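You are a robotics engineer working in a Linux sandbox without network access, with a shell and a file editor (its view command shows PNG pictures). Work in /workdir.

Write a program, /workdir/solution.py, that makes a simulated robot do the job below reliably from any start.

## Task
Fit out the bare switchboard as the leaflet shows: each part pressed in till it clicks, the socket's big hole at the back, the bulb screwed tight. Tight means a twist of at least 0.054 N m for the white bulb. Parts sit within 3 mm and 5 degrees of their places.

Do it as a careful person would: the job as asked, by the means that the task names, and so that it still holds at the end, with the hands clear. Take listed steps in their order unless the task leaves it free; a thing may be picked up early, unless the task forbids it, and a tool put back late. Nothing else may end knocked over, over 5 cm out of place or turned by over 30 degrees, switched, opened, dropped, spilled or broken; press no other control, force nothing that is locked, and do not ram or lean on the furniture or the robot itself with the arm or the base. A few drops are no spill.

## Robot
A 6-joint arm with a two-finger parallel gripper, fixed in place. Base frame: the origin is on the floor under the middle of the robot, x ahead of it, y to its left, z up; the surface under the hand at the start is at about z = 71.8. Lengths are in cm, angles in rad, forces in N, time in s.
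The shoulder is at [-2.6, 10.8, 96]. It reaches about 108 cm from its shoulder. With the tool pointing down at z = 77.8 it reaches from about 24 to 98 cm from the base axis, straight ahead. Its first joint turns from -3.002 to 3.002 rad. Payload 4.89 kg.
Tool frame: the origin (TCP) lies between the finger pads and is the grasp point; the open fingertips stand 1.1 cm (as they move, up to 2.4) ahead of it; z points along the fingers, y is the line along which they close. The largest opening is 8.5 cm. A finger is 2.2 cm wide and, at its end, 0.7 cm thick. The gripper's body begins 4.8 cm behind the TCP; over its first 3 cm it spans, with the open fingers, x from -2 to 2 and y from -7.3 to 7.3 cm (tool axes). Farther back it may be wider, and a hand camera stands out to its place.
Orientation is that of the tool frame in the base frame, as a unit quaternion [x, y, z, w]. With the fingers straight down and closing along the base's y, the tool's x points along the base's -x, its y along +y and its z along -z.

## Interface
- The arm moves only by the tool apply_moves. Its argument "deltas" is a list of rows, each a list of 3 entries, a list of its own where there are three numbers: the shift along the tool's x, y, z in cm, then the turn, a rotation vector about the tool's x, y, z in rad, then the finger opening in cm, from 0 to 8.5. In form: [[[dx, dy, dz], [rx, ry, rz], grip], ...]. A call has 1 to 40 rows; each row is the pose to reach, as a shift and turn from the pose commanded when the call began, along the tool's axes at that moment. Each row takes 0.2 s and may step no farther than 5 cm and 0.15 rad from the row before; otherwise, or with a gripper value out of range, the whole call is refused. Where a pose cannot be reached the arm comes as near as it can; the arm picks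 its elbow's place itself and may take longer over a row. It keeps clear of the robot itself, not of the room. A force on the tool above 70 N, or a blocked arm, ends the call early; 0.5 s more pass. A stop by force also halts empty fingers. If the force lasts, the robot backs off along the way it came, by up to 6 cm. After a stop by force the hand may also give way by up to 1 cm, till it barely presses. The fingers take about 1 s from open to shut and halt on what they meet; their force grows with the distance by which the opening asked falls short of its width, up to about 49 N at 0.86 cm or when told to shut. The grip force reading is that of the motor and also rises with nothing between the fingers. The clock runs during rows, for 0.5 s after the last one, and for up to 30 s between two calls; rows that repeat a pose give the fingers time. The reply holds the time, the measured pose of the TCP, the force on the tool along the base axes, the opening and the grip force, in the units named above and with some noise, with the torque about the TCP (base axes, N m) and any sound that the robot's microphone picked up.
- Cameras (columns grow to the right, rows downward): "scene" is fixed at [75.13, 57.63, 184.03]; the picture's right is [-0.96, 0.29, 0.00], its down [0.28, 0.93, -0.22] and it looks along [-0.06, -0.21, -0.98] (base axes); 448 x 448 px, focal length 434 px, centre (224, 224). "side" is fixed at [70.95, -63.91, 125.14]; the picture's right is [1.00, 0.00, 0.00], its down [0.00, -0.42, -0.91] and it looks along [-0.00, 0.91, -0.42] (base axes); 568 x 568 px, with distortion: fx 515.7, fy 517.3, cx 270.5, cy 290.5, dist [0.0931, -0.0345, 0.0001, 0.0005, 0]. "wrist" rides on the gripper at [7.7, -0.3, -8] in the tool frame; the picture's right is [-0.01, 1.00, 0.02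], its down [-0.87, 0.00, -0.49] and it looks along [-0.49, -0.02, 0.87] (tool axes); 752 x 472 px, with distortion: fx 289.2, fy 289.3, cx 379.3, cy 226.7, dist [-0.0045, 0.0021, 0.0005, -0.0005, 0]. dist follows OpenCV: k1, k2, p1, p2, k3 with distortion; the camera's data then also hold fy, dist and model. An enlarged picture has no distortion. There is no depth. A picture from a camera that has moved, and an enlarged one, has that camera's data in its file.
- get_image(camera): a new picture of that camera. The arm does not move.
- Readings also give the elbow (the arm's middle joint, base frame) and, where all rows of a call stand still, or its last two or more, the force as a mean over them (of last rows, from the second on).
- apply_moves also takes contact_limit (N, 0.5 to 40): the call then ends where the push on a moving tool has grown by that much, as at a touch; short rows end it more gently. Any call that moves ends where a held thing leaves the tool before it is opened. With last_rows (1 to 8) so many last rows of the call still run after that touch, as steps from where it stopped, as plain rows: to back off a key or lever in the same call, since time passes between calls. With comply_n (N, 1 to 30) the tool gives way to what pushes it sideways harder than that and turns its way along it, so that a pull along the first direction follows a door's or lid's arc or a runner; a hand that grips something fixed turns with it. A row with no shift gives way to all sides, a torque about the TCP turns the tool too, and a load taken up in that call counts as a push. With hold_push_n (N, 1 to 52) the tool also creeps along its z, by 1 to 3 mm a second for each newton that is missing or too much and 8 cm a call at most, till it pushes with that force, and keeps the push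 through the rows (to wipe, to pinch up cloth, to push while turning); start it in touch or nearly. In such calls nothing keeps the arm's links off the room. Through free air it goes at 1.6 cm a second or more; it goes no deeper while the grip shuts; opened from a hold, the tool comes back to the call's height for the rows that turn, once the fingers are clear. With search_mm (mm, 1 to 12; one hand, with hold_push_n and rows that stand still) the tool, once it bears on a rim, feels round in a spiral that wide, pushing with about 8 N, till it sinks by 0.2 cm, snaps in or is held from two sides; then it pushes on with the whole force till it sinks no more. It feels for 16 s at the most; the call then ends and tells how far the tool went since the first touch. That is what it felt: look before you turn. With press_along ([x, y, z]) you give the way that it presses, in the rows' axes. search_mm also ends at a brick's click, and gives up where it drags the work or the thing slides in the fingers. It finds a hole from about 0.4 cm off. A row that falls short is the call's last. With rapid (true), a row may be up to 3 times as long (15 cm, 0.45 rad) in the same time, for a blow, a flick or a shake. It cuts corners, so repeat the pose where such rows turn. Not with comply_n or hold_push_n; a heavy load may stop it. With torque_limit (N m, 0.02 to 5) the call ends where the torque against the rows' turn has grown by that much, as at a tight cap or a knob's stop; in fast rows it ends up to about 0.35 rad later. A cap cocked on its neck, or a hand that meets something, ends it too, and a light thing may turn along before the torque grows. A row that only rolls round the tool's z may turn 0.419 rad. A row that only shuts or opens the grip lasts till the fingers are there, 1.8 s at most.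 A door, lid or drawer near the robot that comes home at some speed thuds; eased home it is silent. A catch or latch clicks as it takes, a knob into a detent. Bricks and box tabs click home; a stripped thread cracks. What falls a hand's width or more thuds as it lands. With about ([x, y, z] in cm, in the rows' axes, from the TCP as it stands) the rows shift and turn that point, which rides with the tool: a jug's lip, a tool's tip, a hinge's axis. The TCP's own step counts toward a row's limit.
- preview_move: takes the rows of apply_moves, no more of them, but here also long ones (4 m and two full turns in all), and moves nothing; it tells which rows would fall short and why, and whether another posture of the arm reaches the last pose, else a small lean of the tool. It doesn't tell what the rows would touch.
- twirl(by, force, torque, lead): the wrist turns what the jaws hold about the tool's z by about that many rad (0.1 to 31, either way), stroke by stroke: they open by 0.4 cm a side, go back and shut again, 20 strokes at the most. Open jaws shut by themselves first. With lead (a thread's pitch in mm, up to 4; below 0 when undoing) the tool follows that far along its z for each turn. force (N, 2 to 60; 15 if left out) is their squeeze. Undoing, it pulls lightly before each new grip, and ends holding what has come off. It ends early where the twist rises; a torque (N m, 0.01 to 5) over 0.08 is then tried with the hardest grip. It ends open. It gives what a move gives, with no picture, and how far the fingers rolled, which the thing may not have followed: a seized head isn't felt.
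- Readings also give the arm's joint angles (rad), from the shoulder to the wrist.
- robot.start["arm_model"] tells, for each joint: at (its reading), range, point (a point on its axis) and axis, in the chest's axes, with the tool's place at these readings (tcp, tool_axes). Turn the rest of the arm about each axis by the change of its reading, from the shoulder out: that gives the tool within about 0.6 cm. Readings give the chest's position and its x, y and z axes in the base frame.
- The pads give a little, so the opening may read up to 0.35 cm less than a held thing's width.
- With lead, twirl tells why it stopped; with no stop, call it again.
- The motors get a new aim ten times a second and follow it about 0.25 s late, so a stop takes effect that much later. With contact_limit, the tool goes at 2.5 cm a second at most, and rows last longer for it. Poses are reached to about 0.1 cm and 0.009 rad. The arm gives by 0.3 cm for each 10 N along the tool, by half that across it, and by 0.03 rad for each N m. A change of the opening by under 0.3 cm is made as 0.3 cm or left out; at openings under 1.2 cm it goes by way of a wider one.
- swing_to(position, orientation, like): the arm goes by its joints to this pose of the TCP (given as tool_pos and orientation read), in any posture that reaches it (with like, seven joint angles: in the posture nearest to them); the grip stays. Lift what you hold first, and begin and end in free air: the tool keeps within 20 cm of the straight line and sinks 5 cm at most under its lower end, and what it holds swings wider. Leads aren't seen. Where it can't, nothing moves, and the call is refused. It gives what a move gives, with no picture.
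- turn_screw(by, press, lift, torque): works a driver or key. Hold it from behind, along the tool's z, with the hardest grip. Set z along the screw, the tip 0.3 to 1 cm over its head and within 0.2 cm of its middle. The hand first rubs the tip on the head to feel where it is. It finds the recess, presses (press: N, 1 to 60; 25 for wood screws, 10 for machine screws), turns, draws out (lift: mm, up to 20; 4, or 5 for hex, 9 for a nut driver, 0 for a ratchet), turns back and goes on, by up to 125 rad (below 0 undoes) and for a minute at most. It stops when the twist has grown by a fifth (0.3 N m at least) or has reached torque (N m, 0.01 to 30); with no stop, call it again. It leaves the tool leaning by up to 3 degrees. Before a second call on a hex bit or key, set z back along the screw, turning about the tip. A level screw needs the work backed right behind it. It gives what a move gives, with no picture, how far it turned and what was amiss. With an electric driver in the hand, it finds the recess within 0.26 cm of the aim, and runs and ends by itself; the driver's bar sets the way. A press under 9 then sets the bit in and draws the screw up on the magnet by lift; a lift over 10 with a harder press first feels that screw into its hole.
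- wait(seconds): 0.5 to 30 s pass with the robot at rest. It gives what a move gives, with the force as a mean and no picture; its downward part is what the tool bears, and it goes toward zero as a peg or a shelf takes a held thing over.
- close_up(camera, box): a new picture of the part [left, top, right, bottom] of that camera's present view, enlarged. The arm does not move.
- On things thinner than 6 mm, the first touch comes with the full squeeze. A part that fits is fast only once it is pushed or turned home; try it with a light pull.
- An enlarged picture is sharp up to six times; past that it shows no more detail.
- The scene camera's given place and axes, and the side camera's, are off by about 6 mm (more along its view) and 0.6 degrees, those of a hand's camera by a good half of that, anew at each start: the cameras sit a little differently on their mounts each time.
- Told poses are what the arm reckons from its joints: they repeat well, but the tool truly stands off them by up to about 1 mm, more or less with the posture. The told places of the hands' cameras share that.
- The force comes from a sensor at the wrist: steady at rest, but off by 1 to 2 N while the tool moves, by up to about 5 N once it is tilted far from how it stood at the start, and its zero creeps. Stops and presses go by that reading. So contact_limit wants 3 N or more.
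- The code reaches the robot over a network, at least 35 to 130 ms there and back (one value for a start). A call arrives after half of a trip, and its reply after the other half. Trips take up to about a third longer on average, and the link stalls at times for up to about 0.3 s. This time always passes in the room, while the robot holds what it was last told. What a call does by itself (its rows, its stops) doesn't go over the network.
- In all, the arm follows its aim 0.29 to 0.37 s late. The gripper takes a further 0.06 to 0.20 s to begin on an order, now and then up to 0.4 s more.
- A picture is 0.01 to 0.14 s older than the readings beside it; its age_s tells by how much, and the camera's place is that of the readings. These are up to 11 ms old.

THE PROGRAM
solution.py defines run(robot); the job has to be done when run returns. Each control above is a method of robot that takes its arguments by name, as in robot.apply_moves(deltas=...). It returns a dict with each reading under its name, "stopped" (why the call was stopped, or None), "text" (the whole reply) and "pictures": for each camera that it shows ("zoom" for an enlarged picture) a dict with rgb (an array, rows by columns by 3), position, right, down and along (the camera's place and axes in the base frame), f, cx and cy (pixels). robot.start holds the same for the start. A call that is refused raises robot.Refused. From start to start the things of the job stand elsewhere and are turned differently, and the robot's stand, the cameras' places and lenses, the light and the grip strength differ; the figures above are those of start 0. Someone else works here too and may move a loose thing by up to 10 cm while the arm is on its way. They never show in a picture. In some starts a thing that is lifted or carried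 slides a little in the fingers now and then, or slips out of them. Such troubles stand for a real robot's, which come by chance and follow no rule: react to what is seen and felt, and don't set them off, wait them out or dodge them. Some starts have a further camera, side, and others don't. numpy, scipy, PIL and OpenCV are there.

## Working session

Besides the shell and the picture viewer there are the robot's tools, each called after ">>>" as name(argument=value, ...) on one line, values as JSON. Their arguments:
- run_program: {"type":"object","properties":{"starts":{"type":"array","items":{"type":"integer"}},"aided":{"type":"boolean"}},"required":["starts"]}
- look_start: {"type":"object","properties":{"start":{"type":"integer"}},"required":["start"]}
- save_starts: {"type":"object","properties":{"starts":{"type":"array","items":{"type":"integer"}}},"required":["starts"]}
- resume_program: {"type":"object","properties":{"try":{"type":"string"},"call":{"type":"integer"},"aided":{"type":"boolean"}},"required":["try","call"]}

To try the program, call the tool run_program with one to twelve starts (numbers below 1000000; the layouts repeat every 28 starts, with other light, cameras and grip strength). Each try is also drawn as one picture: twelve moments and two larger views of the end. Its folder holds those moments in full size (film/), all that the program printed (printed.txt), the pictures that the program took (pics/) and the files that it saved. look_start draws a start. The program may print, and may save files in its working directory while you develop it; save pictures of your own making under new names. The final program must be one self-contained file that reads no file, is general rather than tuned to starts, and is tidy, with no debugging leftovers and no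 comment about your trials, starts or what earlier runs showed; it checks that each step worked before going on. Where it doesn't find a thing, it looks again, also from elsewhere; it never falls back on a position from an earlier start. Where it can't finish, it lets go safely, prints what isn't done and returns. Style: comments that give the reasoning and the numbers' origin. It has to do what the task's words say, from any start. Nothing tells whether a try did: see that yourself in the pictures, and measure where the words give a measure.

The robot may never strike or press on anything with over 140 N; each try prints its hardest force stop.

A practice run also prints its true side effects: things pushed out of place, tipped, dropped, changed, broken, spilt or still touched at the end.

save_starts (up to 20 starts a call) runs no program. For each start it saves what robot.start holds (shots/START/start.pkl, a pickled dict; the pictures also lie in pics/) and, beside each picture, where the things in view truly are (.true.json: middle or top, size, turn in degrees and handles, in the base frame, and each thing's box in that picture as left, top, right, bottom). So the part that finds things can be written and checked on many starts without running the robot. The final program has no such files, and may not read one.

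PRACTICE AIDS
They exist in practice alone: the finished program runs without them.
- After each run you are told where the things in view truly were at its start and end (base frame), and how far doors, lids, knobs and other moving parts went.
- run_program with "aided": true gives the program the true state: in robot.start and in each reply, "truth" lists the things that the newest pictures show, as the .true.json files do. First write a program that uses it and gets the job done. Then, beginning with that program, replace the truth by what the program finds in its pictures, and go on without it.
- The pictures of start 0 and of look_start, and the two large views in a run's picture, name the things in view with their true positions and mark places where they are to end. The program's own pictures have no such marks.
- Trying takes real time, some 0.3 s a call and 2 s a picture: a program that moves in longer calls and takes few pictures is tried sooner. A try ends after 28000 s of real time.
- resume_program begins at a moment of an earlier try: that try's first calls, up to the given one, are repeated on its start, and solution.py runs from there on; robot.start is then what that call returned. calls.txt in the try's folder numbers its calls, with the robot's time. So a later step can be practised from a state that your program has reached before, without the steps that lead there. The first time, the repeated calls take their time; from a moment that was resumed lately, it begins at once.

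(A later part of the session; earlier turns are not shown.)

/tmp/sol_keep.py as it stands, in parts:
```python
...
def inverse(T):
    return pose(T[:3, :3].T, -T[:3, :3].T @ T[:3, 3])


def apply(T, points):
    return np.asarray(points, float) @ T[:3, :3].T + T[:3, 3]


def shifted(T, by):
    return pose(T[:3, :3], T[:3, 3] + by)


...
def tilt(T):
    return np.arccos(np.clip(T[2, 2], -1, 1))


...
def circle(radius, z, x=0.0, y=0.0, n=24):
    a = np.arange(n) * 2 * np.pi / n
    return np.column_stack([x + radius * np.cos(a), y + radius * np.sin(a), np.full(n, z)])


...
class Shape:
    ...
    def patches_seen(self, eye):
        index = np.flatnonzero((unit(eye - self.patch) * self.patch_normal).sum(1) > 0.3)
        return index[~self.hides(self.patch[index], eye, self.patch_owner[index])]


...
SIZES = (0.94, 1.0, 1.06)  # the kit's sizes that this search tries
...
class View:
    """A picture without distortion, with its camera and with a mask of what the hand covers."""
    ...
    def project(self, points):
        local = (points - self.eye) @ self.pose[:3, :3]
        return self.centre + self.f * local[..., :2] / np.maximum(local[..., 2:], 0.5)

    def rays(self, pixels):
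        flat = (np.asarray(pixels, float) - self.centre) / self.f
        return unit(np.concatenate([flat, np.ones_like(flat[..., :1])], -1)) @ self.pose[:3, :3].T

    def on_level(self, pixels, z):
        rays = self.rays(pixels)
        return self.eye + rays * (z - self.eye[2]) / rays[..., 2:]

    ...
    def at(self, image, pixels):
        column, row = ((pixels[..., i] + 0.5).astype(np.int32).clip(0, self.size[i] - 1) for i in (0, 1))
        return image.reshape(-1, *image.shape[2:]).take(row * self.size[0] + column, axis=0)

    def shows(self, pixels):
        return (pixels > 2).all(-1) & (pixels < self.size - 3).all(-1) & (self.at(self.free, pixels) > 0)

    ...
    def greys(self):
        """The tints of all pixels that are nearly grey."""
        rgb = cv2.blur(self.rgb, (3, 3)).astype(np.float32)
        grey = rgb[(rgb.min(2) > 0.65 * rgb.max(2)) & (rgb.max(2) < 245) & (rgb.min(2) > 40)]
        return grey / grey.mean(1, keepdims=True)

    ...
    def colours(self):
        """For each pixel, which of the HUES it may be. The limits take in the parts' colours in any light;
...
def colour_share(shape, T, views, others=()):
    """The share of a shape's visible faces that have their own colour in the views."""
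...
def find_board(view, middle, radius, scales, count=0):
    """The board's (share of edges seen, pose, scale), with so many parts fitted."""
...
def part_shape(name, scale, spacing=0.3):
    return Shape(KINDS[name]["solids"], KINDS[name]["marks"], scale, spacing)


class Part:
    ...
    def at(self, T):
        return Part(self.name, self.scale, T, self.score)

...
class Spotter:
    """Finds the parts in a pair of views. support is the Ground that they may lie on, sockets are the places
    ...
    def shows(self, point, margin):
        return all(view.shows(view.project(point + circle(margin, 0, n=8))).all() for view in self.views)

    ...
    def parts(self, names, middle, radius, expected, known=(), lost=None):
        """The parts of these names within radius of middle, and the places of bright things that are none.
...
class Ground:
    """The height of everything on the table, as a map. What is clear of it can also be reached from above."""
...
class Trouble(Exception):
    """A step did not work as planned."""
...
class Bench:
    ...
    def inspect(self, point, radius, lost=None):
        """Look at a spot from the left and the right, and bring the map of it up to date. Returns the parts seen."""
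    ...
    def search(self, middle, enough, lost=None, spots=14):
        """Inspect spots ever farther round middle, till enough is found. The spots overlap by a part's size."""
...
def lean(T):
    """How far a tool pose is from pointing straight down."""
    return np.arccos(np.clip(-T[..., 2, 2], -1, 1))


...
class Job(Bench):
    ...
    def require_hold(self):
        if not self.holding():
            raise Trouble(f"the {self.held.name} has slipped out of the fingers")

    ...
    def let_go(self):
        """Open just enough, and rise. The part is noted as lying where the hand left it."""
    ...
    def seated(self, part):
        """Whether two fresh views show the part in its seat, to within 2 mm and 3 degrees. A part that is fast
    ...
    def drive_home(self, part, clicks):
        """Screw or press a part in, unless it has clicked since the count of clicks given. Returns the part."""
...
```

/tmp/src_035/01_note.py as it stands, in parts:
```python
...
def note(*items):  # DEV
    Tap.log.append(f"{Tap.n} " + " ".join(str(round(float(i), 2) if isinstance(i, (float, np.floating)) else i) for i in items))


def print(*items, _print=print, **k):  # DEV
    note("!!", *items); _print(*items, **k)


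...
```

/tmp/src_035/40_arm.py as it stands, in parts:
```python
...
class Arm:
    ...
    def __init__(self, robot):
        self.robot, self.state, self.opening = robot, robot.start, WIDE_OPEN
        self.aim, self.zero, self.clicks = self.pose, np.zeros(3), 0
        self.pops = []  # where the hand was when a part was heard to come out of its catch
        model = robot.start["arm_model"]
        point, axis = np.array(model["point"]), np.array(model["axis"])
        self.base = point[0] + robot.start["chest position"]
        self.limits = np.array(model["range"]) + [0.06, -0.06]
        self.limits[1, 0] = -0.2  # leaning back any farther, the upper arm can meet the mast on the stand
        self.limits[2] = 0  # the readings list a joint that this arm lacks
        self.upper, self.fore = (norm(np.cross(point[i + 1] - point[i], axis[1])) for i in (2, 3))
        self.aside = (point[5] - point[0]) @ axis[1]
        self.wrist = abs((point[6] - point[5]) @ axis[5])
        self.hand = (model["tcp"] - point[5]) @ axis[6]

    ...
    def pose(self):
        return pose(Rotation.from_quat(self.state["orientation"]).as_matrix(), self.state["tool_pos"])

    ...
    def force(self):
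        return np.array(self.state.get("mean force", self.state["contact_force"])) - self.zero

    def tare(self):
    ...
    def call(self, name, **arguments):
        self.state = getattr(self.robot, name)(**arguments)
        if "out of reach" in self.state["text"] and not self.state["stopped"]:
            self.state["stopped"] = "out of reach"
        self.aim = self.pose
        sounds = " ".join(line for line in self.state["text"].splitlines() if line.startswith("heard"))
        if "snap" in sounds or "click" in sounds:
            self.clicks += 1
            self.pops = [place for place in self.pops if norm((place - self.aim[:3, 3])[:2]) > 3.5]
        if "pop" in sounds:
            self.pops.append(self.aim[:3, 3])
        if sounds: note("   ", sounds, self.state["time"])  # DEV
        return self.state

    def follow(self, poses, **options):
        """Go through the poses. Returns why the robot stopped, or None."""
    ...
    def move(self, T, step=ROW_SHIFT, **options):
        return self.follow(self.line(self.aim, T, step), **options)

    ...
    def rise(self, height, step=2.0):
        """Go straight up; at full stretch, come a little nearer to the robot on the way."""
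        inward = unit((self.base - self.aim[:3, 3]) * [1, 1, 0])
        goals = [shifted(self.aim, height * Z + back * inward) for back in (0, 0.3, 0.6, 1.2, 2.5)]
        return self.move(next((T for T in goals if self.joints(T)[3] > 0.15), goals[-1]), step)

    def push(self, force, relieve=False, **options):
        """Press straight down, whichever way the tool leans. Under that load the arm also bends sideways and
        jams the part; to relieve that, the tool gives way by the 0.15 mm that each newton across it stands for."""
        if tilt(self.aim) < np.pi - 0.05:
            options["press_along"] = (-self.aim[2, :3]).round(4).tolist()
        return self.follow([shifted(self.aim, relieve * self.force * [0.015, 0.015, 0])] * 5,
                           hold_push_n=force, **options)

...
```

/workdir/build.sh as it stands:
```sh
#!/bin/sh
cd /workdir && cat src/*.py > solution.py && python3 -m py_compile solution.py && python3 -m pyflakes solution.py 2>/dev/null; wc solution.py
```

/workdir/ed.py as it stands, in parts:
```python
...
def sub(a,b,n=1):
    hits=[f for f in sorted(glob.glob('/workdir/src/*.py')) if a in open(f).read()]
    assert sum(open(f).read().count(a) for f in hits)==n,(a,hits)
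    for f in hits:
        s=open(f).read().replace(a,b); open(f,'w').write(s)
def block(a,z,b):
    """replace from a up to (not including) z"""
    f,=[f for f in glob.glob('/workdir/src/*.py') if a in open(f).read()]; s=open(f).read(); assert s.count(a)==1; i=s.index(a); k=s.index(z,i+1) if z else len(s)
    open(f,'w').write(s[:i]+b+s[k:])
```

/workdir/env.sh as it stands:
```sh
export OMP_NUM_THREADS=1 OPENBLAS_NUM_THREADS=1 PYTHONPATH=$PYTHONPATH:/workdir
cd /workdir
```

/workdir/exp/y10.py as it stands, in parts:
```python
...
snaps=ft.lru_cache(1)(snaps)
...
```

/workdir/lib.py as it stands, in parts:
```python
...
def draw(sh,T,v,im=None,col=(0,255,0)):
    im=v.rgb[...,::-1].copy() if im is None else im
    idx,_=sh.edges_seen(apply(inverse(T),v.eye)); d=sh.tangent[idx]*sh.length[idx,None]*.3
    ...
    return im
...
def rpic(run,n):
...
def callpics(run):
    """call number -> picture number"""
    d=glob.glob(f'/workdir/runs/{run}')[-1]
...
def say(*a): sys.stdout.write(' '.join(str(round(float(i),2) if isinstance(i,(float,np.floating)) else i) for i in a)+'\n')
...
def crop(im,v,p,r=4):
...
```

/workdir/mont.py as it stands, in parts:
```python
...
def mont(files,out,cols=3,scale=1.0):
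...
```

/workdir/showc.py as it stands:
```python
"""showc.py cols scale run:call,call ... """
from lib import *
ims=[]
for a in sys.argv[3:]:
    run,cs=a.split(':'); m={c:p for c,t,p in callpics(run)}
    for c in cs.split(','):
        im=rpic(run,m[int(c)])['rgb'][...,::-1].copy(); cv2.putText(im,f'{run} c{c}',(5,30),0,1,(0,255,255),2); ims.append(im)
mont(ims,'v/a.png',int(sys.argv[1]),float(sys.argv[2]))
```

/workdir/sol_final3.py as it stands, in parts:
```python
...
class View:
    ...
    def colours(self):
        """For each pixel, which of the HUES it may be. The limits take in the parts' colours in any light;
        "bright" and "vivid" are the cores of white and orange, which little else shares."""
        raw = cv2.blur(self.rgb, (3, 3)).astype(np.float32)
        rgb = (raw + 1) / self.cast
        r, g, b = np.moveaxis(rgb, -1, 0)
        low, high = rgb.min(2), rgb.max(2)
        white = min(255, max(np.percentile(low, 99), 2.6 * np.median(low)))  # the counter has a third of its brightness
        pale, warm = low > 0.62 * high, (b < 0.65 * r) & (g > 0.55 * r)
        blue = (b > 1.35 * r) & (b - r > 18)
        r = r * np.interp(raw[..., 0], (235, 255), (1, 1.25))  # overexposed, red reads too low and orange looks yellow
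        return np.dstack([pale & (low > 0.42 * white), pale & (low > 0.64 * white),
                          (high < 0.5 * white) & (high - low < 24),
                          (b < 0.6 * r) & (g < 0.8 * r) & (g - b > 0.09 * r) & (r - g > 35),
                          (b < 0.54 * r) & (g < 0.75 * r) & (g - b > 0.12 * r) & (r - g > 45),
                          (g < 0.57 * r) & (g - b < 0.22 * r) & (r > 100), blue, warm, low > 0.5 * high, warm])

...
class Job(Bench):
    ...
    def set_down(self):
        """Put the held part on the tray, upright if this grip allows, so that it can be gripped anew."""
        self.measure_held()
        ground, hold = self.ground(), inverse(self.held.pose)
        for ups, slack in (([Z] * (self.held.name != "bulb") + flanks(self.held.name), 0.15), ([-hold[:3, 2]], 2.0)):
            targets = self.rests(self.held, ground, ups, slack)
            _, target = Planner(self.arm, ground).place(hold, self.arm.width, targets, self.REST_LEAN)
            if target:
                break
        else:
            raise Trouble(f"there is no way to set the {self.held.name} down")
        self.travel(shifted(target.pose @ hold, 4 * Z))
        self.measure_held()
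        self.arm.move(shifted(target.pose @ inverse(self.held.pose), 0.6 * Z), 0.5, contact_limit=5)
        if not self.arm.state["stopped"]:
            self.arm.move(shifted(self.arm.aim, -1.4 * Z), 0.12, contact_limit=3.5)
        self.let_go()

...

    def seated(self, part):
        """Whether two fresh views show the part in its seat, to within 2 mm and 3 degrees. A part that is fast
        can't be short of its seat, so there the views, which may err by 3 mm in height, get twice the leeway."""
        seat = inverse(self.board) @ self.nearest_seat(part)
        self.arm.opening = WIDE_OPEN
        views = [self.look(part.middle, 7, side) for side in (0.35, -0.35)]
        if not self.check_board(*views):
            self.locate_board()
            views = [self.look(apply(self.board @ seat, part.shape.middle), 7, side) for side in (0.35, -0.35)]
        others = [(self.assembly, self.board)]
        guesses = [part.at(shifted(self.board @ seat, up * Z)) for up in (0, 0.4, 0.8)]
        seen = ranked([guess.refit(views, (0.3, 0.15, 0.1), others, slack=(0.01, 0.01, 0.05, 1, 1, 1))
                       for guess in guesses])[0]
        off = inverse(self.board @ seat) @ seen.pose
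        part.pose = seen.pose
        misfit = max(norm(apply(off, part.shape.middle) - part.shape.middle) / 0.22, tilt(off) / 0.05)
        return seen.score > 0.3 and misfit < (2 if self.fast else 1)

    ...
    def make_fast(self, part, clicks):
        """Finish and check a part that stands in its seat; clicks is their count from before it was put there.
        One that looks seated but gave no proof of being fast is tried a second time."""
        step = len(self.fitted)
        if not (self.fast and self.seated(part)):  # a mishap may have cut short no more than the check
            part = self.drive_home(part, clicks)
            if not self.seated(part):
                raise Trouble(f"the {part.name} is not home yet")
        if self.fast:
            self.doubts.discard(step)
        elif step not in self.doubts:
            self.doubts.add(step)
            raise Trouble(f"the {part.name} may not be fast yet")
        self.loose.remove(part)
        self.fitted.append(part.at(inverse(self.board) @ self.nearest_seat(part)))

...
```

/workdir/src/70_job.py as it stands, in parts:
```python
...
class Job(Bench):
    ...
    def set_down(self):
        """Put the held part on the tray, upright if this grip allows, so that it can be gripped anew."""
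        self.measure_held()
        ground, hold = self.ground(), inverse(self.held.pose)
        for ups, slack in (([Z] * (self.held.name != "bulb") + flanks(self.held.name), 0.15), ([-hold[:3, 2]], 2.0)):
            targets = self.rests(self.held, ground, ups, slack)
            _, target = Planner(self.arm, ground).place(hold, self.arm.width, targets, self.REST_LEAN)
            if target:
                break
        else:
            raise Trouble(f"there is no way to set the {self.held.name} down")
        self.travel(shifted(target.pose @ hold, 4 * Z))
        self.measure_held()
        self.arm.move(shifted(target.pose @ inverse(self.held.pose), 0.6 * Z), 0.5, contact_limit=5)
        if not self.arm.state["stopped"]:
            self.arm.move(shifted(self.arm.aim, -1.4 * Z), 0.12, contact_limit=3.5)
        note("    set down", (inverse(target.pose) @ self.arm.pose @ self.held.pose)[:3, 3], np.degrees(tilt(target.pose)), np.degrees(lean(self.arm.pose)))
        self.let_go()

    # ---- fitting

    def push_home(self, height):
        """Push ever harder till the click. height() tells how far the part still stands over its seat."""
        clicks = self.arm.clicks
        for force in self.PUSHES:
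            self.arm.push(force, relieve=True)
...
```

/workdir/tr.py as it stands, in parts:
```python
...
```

```bash
cd /workdir && sed -n 60,215p src/34_spot.py; cat src/45_ground.py
```

```text
class Spotter:
    """Finds the parts in a pair of views. support is the Ground that they may lie on, sockets are the places
    where they may stand sunk into it, and others are the (shape, pose) of what may hide them."""

    # Colour, size in cm and least strength of the blobs; a red switch is to be told before its white rim.
    BLOBS = (("red", 0.8, 0.2), ("vivid", 0.7, 0.15), ("blue", 1, 0.3), ("bright", 1.1, 0.22), ("dark", 0.9, 0.14))

    def __init__(self, views, support, sockets, others, scale):
        self.views, self.support, self.sockets, self.others, self.scale = views, support, sockets, others, scale

    def shows(self, point, margin):
        return all(view.shows(view.project(point + circle(margin, 0, n=8))).all() for view in self.views)

    def blobs(self, middle, radius, besides=(), cell=0.25):
        """(colour, place) of each blob of a part's size that both views show within radius of middle,
        besides these parts."""
        steps = np.arange(-radius - 3, radius + 3, cell)
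        places = np.dstack([*np.meshgrid(steps, steps), np.zeros((len(steps),) * 2)]) + middle
        places[..., 2] = self.support.level(places) + 1.8

        def smooth(layers, spread):
            return cv2.GaussianBlur(np.mean(layers, 0, dtype=np.float32), (0, 0), spread / cell)

        told = [apply(part.pose, rounded(corners, 0.25)) for part in besides for corners in part.shape.solids]
        hues = np.array([view.at(view.colours * view.without(told)[..., None], view.project(places))
                         for view in self.views])
        shade = [-2 * np.log(view.at(view.tone(), view.project(places)).max(2)) for view in self.views]
        shade = np.maximum(shade, min(np.percentile(shade, 25), -np.log(90)))  # white counts as no brighter than wood
        for colour, spread, least in self.BLOBS:
            if colour == "dark":  # the knob is only a little darker than the counter round it
                strength = smooth(shade, spread) - smooth(shade, 2.5)
            else:
                strength = smooth(hues[..., HUES.index(colour)], spread)
            peaks = (strength == cv2.dilate(strength, np.ones((11, 11)))) & (strength > least)
            for place in places[peaks][np.argsort(-strength[peaks])]:
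                if norm((place - middle)[:2]) < radius and self.shows(place, 1.8):
                    yield colour, place

    def possible(self, part):
        """1 for a part that rests on its support; less if it floats or is sunk into it."""
        corners = apply(part.pose, part.shape.corners)
        levels = self.support.level(corners[:, None] + circle(0.35, 0, n=4))
        sunk, floating = (levels.min(1) - corners[:, 2]).max(), (corners[:, 2] - levels.max(1)).min()
        foot = part.kind["depth"] * self.scale * (tilt(part.pose) < 0.7)  # it may be in a hole, or hang over an edge
        plugged = foot and norm((self.sockets - part.pose[:3, 3])[:, :2], axis=1).min() < 0.8 + 4 * tilt(part.pose)
        return (np.interp(sunk, (0.3, 0.7), (1, 1 if plugged else 0.85)) * np.interp(sunk - foot, (0.3, 0.7), (1, 0.7))
                * np.interp(floating, (0.3, 0.8), (1, 0.85)))

    def refine(self, guesses, reaches=(0.5, 0.35, 0.25, 0.15, 0.1)):
        parts = [guess.refit(self.views, reaches, self.others) for guess in ranked(guesses)[:8]]
        for part in parts[:]:
            if 0.005 < tilt(part.pose) < 0.3 and part.score > 0.45:  # most parts stand quite straight
                straight = turned(part.pose, turn_vector(turn_onto(part.pose[:3, 2], Z)), part.middle)
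                parts.append(part.at(straight).refit(self.views, (0.25, 0.15, 0.1), self.others, slack=UPRIGHT))
        for part in parts:
            part.score *= self.possible(part) * (1 if tilt(part.pose) < 0.005 else 0.95)
        return parts

    def place(self, name, turns, middle, reach=1.8):
        """The two likeliest of these orientations, each at its best place near middle and on any level there."""
        shape = part_shape(name, self.scale, 0.55)
        levels = list(np.unique(self.support.level(middle + grid((-2, 0, 2), (-2, 0, 2), [0])).round(1)))[:4]
        if norm((self.sockets - middle)[:, :2], axis=1).min() < 3:
            levels.append(levels[-1] - KINDS[name]["depth"] * self.scale)
        shifts = grid(*[np.arange(-reach, reach + 0.01, 0.3)] * 2, np.subtract(levels, levels[0]))
        found = []
        for R in turns:
            T = pose(R, np.r_[(middle - R @ shape.middle)[:2], levels[0] - (shape.corners @ R[2]).min()])
            score = np.mean([self.rough_likeness(shape, T, shifts, view) for view in self.views], 0)
            found.append(Part(name, self.scale, shifted(T, shifts[score.argmax()]), score.max()))
        return ranked(found)[:2]

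    @staticmethod
    def rough_likeness(shape, T, shifts, view):
        eye, centre = apply(inverse(T), view.eye), apply(T, shape.middle)
        moved = (view.project(centre + shifts) - view.project(centre))[:, None]
        index, bounds = shape.edges_seen(eye)
        index = index[bounds]
        pixels = view.project(apply(T, shape.point[index]))
        ways = view.project(apply(T, shape.point[index] + shape.tangent[index] * shape.length[index, None])) - pixels
        weight = norm(ways, axis=1) / max(1, norm(ways, axis=1).sum())
        lines = view.at(view.lines(0.17 * view.density(centre)), pixels + moved)
        index = shape.patches_seen(eye)
        hues = view.at(view.colours, view.project(apply(T, shape.patch[index])) + moved)
        return (lines.reshape(len(shifts), -1) @ (doubled(ways) * weight[:, None]).ravel()
                + 0.7 * hues[:, np.arange(len(index)), shape.patch_hue[index]].sum(1) / max(1, len(index)))

    def lying(self, name, up, middle):
        folds = KINDS[name]["folds"] if abs(up[2]) == 1 else 1
        yaws = np.arange(0, 2 * np.pi / folds - 0.01, np.radians(12)) if folds else [0]
        return self.place(name, [turn(Z * yaw) @ turn_onto(unit(up), Z) for yaw in yaws], middle)

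    def identify(self, names, middle, lost):
        """The part that best explains a blob. The usual ways of lying are tried first, then leaning and tumbled ones,
        and for a lost part every way."""
        fits = ranked(self.refine([guess for name in names for up in KINDS[name]["rests"]
                                   for guess in self.lying(name, up, middle)]))
        if fits[0].score < SURE:
            leans = [turn(lean * way) for lean in (0.25, 0.5) for way in circle(1, 0, n=8)]
            fits = ranked(fits + self.refine([guess for fit in fits[:4] for guess in self.place(
                fit.name, [R @ fit.pose[:3, :3] for R in leans], fit.middle, 0.9)]))
        if fits[0].score < SURE:
            fits = ranked(fits + self.refine([guess for name in names for up in TUMBLED[KINDS[name]["folds"]]
                                              for guess in self.lying(name, up, middle)]))
        if fits[0].score < SURE and lost in names:
            ups = ([np.sin(a) * X + np.cos(a) * Z for a in np.radians(range(15, 180, 15))] if KINDS[lost]["folds"] == 0
                   else rounded(np.zeros((1, 3)), 1))
            fits = ranked(fits + self.refine([guess for up in ups for guess in self.lying(lost, up, middle)]))
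        best = fits[0]
        axis = Z if best.kind["folds"] else X
        twins = [best.at(best.pose @ turned(pose(), axis * angle, best.shape.middle * Z))
                 for angle in np.radians(best.kind.get("twins", ()))]
        return ranked([best] + self.refine(twins))[0]

    def parts(self, names, middle, radius, expected, known=(), lost=None):
        """The parts of these names within radius of middle, and the places of bright things that are none.
        Expected parts are only checked, known ones left alone.
        A lost part may show any of its sides and may stand on a known one, so it is sought in all blobs."""
        checked = [ranked(self.refine([guess], (0.3, 0.15, 0.1)))[0] for guess in expected]
        found = [part for part in checked if part.score > SURE]
        self.others, strange = self.others + obstacles(found), []

        def among(parts, place):
            return any(part.distance(place + np.outer((-2.2, -1, 0, 1, 3), Z)).min() < 0.3 for part in parts)

        def leads():
            first = list(self.blobs(middle, radius))
            yield from first
            yield from ((part.kind["blob"][0], part.middle) for part in checked if part.score > LIKELY)
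            # A faint blob, such as the holder's thin rim, makes no peak beside a strong one till that is left out.
            for colour, place in self.blobs(middle, radius, [*found, *known]):
                if all(colour != other or norm(place - tried) > 1 for other, tried in first):
                    yield colour, place

        for colour, place in leads():
            if among(found, place):
                continue
            likely = [name for name in names
                      if name == lost or colour in KINDS[name]["blob"] and not among(known, place)]
            part = self.identify(likely, place, lost) if likely else None
            # Eggshells resemble the bulb, and fitted parts resemble loose ones, so these cases need more proof.
            if (part and part.score > LIKELY + 0.08 * (part.name == "bulb" or among(known, place))
                    and all(other.distance(part.middle) > 0 for other in found)
                    and all(other.distance(part.middle + 0.8 * Z) > 0.2 for other in known)):
                found.append(part)
                self.others += obstacles([part])
            elif colour != "dark" and not among(known, place):
                strange.append(place)
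        return found, [place for place in strange if all(part.distance(place) > 1 for part in [*found, *known])]


# ------------------------------------------------------------------ what is in the way


class Ground:
    """The height of everything on the table, as a map. What is clear of it can also be reached from above."""

    CELL, HALF = 0.15, 480

    def __init__(self, middle, solids, known, berth=0.0):
        """solids are the corners of convex things; known are points round the part of the counter that was seen;
        berth is how far the arm and the body of the hand are to keep off them sideways."""
        self.origin = middle[:2] - self.HALF * self.CELL
        outside = np.ones((2 * self.HALF,) * 2, np.uint8)
        cv2.fillConvexPoly(outside, cv2.convexHull(self.cells(known, clip=False).astype(np.int32)), 0)
        # Behind the work stand jars and a stove, which are not mapped: the ground there is taken to rise steeply.
        beyond = cv2.distanceTransform(outside, cv2.DIST_L2, 3) * self.CELL
        self.exact = (middle[2] + np.clip(2.5 * (beyond - 3), 0, 12.5)).astype(np.float32)
        for corners in solids:
            self.add(corners)
        self.tight = cv2.dilate(self.exact, np.ones((3, 3)))  # grown sideways by 1.5 mm
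        disc = cv2.getStructuringElement(cv2.MORPH_ELLIPSE, (2 * round(berth / self.CELL) + 1,) * 2)
        self.wide = cv2.dilate(self.exact, disc)
        self.roomy = cv2.dilate(self.wide, np.ones((19, 19)))  # by 1.35 cm more, as fast moves cut corners

    def cells(self, points, clip=True):
        cells = np.rint((points[..., :2] - self.origin) / self.CELL).astype(int)
        return np.clip(cells, 0, 2 * self.HALF - 1) if clip else cells

    def add(self, corners):
        planes = np.unique(ConvexHull(corners).equations.round(5), axis=0)
        (x0, y0), (x1, y1) = self.cells(corners).min(0), self.cells(corners).max(0) + 1
        flat = np.dstack(np.meshgrid(np.arange(x0, x1), np.arange(y0, y1))) * self.CELL + self.origin
        up = planes[:, 2] >= 0
        bound = -(flat @ planes[:, :2].T + planes[:, 3]) / np.where(up, np.maximum(planes[:, 2], 1e-7), planes[:, 2])
        top, bottom = bound[..., up].min(2), bound[..., ~up].max(2)
        window = self.exact[y0:y1, x0:x1]
        window[...] = np.where(top >= bottom, np.maximum(window, top), window)

    def level(self, points):
        return points[..., 2] - self.gaps(points, self.exact)

    def gaps(self, points, heights):
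        cells = self.cells(points)
        return points[..., 2] - heights[cells[..., 1], cells[..., 0]]

    def hand_gap(self, T, opening):
        """How far the hand could sink before it comes too near to something; the fingers may come nearer."""
        fingers, rest = hand_points(round(opening, 1))
        return min(self.gaps(apply(T, fingers), self.tight).min() - 0.1,
                   self.gaps(apply(T, rest), self.wide).min() - 0.35)

    def arm_gap(self, links):
        skin = links[:, None] + 6 * unit(grid((-1, 0, 1), (-1, 0, 1), (-1, 0)))
        return self.gaps(skin, self.wide).min()
```

```bash
cd /workdir && . ./env.sh && python3 showc.py 4 0.6 039_start474:399,401,404,412,414,420,444,448,511,613,615,621
```

```text
(no output)
```

View /workdir/v/a.png

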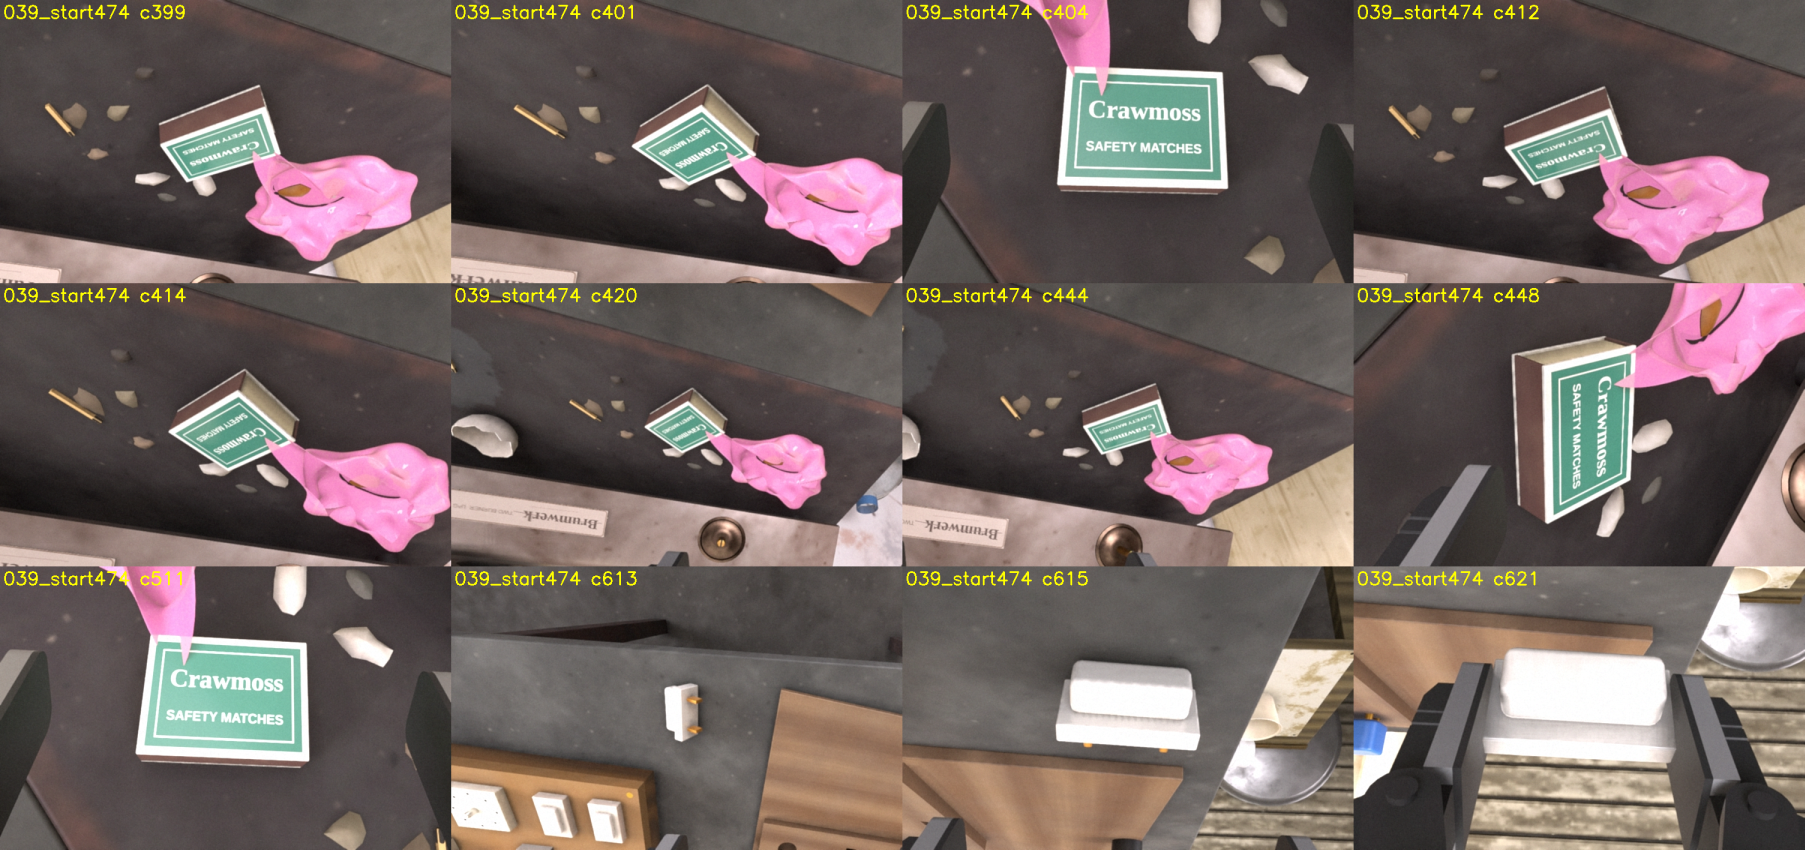

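```bash
cd /workdir && . ./env.sh; grep -n "HUES" src/*.py | head; cat > exp/z5.py <<'E'
from lib import *
run='039_start474'; m={c:p for c,t,p in callpics(run)}
cast=np.median(np.vstack([View(rpic(run,m[c])).greys() for c in sorted(m)[2:7]]),0); say(cast)
def V(c): return View(rpic(run,m[c]),cast=cast)
v=V(sorted(m)[2]); share,B,s=find_board(v,v.on_level(v.size/2,76),16,SIZES); say(share,B[:3,3],s)
ims=[]
for cs in ((399,401),(444,446),(613,611)):
    vs=[V(c) for c in cs]
    # crossing of the two middle rays
    a,b=[x.rays(x.size/2) for x in vs]; t=np.linalg.lstsq(np.c_[a,-b],vs[1].eye-vs[0].eye,rcond=None)[0]; mid=vs[0].eye+a*t[0]
    for table in (71.3,72.3):
        sp=Spotter(vs,Ground(np.r_[mid[:2],table],[],circle(200,0)),np.array([[0,0,0.]]),[],s)
        found,_=sp.parts(['fuse carrier'],mid,6,[],[], 'fuse carrier')
        say(cs,table,[(p.name,round(p.score,2),p.middle,round(np.degrees(tilt(p.pose))),round(colour_share(p.shape,p.pose,vs),2)) for p in found])
    im=vs[0].rgb[...,::-1].copy()
    for p in found: draw(p.shape,p.pose,vs[0],im,(0,0,255))
    ims+=[crop(im,vs[0],mid),crop(np.dstack([vs[0].colours[...,0]*np.uint8(255)]*3),vs[0],mid)]
mont(ims,'v/a.png',4,1)
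E
python3 exp/z5.py
```

```text
src/10_shape.py:3:HUES = ("white", "bright", "dark", "orange", "vivid", "red", "blue", "brass", "steel", "wood")
src/10_shape.py:61:            patches += [(point, normal, index, HUES.index(colour))
src/30_vision.py:78:        """For each pixel, which of the HUES it may be. The limits take in the parts' colours in any light;
src/34_spot.py:93:                strength = smooth(hues[..., HUES.index(colour)], spread)
[1.05 0.99 0.96]
0.27 [89.3  23.62 75.82] 0.94
(399, 401) 71.3 []
(399, 401) 72.3 []
(444, 446) 71.3 [('fuse carrier', np.float64(0.6), array([72.9 , 82.25, 72.93]), 48, np.float64(0.95))]
(444, 446) 72.3 []
(613, 611) 71.3 [('fuse carrier', np.float64(0.66), array([59.9 , 41.59, 72.94]), 108, np.float64(1.0))]
(613, 611) 72.3 [('fuse carrier', np.float64(0.6), array([59.81, 41.54, 73.12]), 114, np.float64(1.0))]
```

View /workdir/v/a.png

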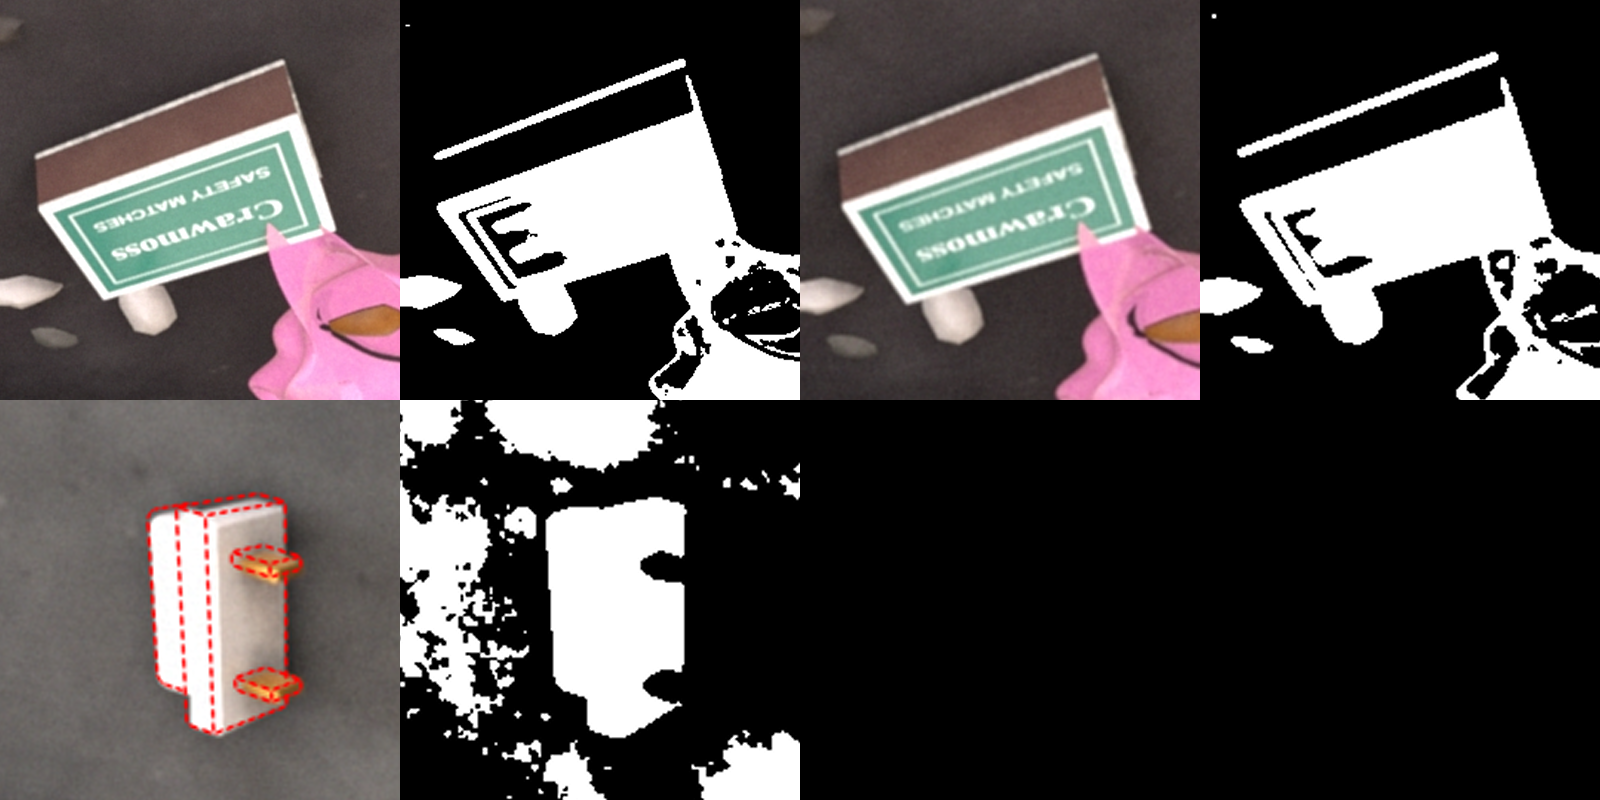

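```bash
cd /workdir && . ./env.sh && cat exp/y10.py; cat > exp/z6.py <<'E'
from lib import *
out=[]
for d in sorted(glob.glob('runs/03[0138]_*')):
    run=d.split('/')[1]
    try: S=snaps(run)
    except Exception: continue
    cp=callpics(run); vals=[]
    for c,t,p in cp[10::6]:
        if c+1 not in S or S[c]['board'] is None: continue
        d=S[c]; v=View(rpic(run,p),d['mount'],d['cast']); v.colours; rgb=v.dev
        parts=[(n,T) for n,T in d['loose']]+[(n,d['board']@T) for n,T in d['fitted']]+([(d['held'][0],v.told@inverse(d['bracket'])@d['held'][1])] if d['held'] else [])
        for n,T in parts:
            sh=part_shape(n,d['scale']); idx=sh.patches_seen(apply(inverse(T),v.eye)); idx=idx[sh.patch_hue[idx]==0]
            if not len(idx): continue
            px=v.project(apply(T,sh.patch[idx])); ok=v.shows(px)&v.at(v.colours,px)[:,0]
            r,g,b=v.at(rgb,px)[ok].T; vals.append((2*g-r-b)/g)
    vals=np.concatenate(vals); out.append(np.percentile(vals,[0.2,2,50,98,99.8])); 
out=np.array(out); say(len(out),'min',out.min(0),'max',out.max(0))
run='039_start474'; m={c:p for c,t,p in callpics(run)}
v=View(rpic(run,m[404]),cast=(1.05,.99,.96)); v.colours
for p in ((340,215),(450,215),(300,30)):
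    r,g,b=v.dev[p[1],p[0]]; say(r,g,b,(2*g-r-b)/g)
E
python3 exp/z6.py
```

```text
"""recall: each part's close look, with that part not expected"""
exec(open('lib.py').read())
import os, functools as ft
snaps=ft.lru_cache(1)(snaps)
for r in sorted(glob.glob('runs/03[01357]*'))[::-1][int(sys.argv[1])::2]:
    run=os.path.basename(r); L=open(r+'/log.txt').read().splitlines(); n=0; low=1; name='-none-'
    for k,l in enumerate(L[:-1]):
        if ' == ' in l: name=' '.join(l.split()[2:-2])
        if ' seen [' in l and name in l and ' plan ' in L[k+1]:
            c=int(l.split()[0]); cs=[x for x,t,p in callpics(run) if x<=c][-2:]
            j=jobat(run,c+1); vs=[viewat(run,x) for x in cs]; it=iter(vs); j.look=lambda *a,**k:next(it)
            p=np.mean([v.on_level(v.size/2,j.table+2.5) for v in vs],0)
            t=min((q for q in j.loose if q.name==name),key=lambda q:norm(q.middle-p)); j.loose.remove(t)
            f=[q for q in j.inspect(p,7) if q.name==name and norm(q.middle-t.middle)<.5]; n+=1
            if not f: say('   MISS',run,cs,name,round(np.degrees(tilt(t.pose))),Tap.log[-1])
            else: low=min(low,f[0].score)
    say(run,n,low); sys.stdout.flush()
48 min [-0.71 -0.18 -0.05  0.02  0.04] max [-0.03 -0.01  0.06  0.17  0.43]
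117.14 178.79 166.67 0.41
100.0 168.69 153.12 0.5
229.52 135.35 196.88 -1.15
```

```bash
cd /workdir && . ./env.sh && grep -H "set down" runs/0[23]*/log.txt | sed 's/runs.//; s/.log.txt//' | python3 -c "
import sys,re
r=[]
for l in sys.stdin:
    m=re.search(r'\[(.*?)\]',l)
    if m: r.append((float(m.group(1).split()[2]),l.strip()))
r.sort(); print(len(r)); [print(x[1]) for x in r[:4]+r[-8:]]
"; cat ed.py
```

```text
251
033_start399:407     set down [ 0.02  0.06 -0.16] 0.0 65.88
024_start240:187     set down [ 0.02  0.   -0.13] 0.0 47.89
025_start301:390     set down [-0.02 -0.05 -0.11] 0.0 65.81
026_start287:18     set down [ 0.02  0.   -0.11] 0.0 66.09
028_start304:153     set down [-0.    0.03  0.11] 0.0 65.96
030_start343:175     set down [-0.    0.07  0.11] 0.0 66.14
031_start358:172     set down [-0.04 -0.01  0.11] 0.0 54.44
038_start459:158     set down [-0.    0.01  0.12] 0.0 60.02
033_start400:149     set down [-0.03 -0.01  0.16] 0.0 60.24
022_start146:166     set down [-0.    0.    0.21] 0.0 66.01
023_start242:157     set down [ 0.03 -0.01  0.26] 0.0 60.06
028_start241:178     set down [ 0.   -0.01  0.31] 0.0 0.26
import glob
def sub(a,b,n=1):
    hits=[f for f in sorted(glob.glob('/workdir/src/*.py')) if a in open(f).read()]
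    assert sum(open(f).read().count(a) for f in hits)==n,(a,hits)
    for f in hits:
        s=open(f).read().replace(a,b); open(f,'w').write(s)
def block(a,z,b):
    """replace from a up to (not including) z"""
    f,=[f for f in glob.glob('/workdir/src/*.py') if a in open(f).read()]; s=open(f).read(); assert s.count(a)==1; i=s.index(a); k=s.index(z,i+1) if z else len(s)
    open(f,'w').write(s[:i]+b+s[k:])
```

```bash
cd /workdir && . ./env.sh && python3 - <<'E'
from ed import *
sub('''        pale, warm = low > 0.62 * high, (b < 0.65 * r) & (g > 0.55 * r)
        blue = (b > 1.35 * r) & (b - r > 18)
''','''        pale = (low > 0.62 * high) & (abs(2 * g - r - b) < 0.25 * g)  # white plastic never looks green or pink
        warm, blue = (b < 0.65 * r) & (g > 0.55 * r), (b > 1.35 * r) & (b - r > 18)
''')
sub('''        self.pops = []  # where the hand was''','''        self.given = np.zeros(3)  # how far the tool has given way sideways under the present push
        self.pops = []  # where the hand was''')
sub('''        return np.array(self.state.get("mean force", self.state["contact_force"])) - self.zero
''','''        """A mean over still rows is the steadier reading, but a stop makes it out of date."""
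        steady = "mean force" in self.state and not self.state["stopped"]
        return np.array(self.state["mean force" if steady else "contact_force"]) - self.zero
''')
block('''        return self.follow([shifted(self.aim, relieve * self.force''','''        self.aim = self.pose

''','''        way = relieve * self.force * [0.015, 0.015, 0]
        stopped = self.follow([shifted(self.aim, way)] * 5, hold_push_n=force, **options)
        self.given = np.zeros(3) if stopped else self.given + way  # a stop sets the commanded pose anew

    def ease(self):
        """Take the load off after a push without ever pulling, for a part has 4 mm of play in its catch.
        The arm is wound up by 1 cm for each 13 to 24 N, so a step takes off about three quarters of the load.
        It takes back as much of the way given, which would else lever the part out."""
        for _ in range(5):
            load = self.state["contact_force"][2] - self.zero[2]  # as it is now, not the push's mean
            if abs(load) < 2.5:
                break
            self.follow([shifted(self.aim, Z * load / 24 - 0.75 * self.given)] * 3)
            self.given = 0.25 * self.given
''')
sub('''            self.given = 0.25 * self.given
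        self.aim = self.pose
''','''            self.given = 0.25 * self.given
        note("    eased", self.force)
        self.aim, self.given = self.pose, np.zeros(3)
''')
sub('''        self.arm.move(shifted(target.pose @ inverse(self.held.pose), 0.6 * Z), 0.5, contact_limit=5)
        if not self.arm.state["stopped"]:
            self.arm.move(shifted(self.arm.aim, -1.4 * Z), 0.12, contact_limit=3.5)
''','''        rest, spot = target.pose @ inverse(self.held.pose), apply(target.pose, self.held.shape.middle)
        if not self.arm.move(shifted(rest, 0.6 * Z), 0.5, contact_limit=5):
            self.arm.move(shifted(self.arm.aim, -1.4 * Z), 0.12, contact_limit=3.5)
        self.require_hold()
''')
sub('''np.degrees(lean(self.arm.pose)))
        self.let_go()
''','''np.degrees(lean(self.arm.pose)))
        # The tray is met within 3 mm of where it should be. Let go on anything else, the part might roll away.
        if self.arm.pose[2, 3] - rest[2, 3] > 0.7:
            self.arm.rise(4, 1.0)
            self.inspect(spot, 9)
            self.clutter.append(spot)
            raise Trouble(f"something lies where the {self.held.name} was to be set down")
        self.let_go()
''')
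sub('''    def seated(self, part):
        """Whether two fresh views show the part in its seat, to within 2 mm and 3 degrees. A part that is fast
        can't be short of its seat, so there the views, which may err by 3 mm in height, get twice the leeway."""
''','''    def seated(self, part, leeway=1.0):
        """Whether two fresh views show the part in its seat, to within leeway times 2 mm and 3 degrees."""
''')
sub("misfit < (2 if self.fast else 1)","misfit < leeway")
sub('''        step = len(self.fitted)
        if not (self.fast and self.seated(part)):  # a mishap may have cut short no more than the check
            part = self.drive_home(part, clicks)
            if not self.seated(part):
''','''        step, again = len(self.fitted), self.fast
        if not (again and self.seated(part)):  # a mishap may have cut short no more than the check
            part = self.drive_home(part, clicks)
            # What was fast and has now had the hardest push as well can't be short; the views may err by 2 mm.
            if not self.seated(part, leeway=2 if again else 1):
''')
E
grep -n "\.push(" src/*.py; sed -n '/def push(self/,$p' src/40_arm.py; ./build.sh; python3 exp/z5.py
```

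```text
src/70_job.py:254:            self.arm.push(force, relieve=True)
src/70_job.py:299:                arm.push(9)
src/70_job.py:302:                arm.push(15)
src/70_job.py:305:                arm.push(10, search_mm=spiral)
src/70_job.py:319:                arm.push(6)
src/70_job.py:323:            arm.push(12)
    def push(self, force, relieve=False, **options):
        """Press straight down, whichever way the tool leans. Under that load the arm also bends sideways and
        jams the part; to relieve that, the tool gives way by the 0.15 mm that each newton across it stands for."""
        if tilt(self.aim) < np.pi - 0.05:
            options["press_along"] = (-self.aim[2, :3]).round(4).tolist()
        way = relieve * self.force * [0.015, 0.015, 0]
        stopped = self.follow([shifted(self.aim, way)] * 5, hold_push_n=force, **options)
        self.given = np.zeros(3) if stopped else self.given + way  # a stop sets the commanded pose anew

    def ease(self):
        """Take the load off after a push without ever pulling, for a part has 4 mm of play in its catch.
        The arm is wound up by 1 cm for each 13 to 24 N, so a step takes off about three quarters of the load.
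        It takes back as much of the way given, which would else lever the part out."""
        for _ in range(5):
            load = self.state["contact_force"][2] - self.zero[2]  # as it is now, not the push's mean
            if abs(load) < 2.5:
                break
            self.follow([shifted(self.aim, Z * load / 24 - 0.75 * self.given)] * 3)
            self.given = 0.25 * self.given
        note("    eased", self.force)
        self.aim, self.given = self.pose, np.zeros(3)


  2399  16158 129703 solution.py
[1.05 0.99 0.96]
0.27 [89.3  23.62 75.82] 0.94
(399, 401) 71.3 []
(399, 401) 72.3 []
(444, 446) 71.3 []
(444, 446) 72.3 []
(613, 611) 71.3 [('fuse carrier', np.float64(0.66), array([59.9 , 41.59, 72.94]), 108, np.float64(1.0))]
(613, 611) 72.3 [('fuse carrier', np.float64(0.6), array([59.81, 41.54, 73.12]), 114, np.float64(1.0))]
```

```bash
cd /workdir && . ./env.sh && python3 arity.py | grep -v "np\." ; cp solution.py sol_041.py
```

```text
unknown attrs ['_replace', 'b64decode', 'close_up', 'cost', 'equations', 'format_exc', 'frame', 'get_image', 'grasp', 'loads', 'max_bound', 'min_bound', 'neighbors', 'points', 'process_time', 'simplices', 'slack', 'target', 'volume', 'write', 'x']
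```

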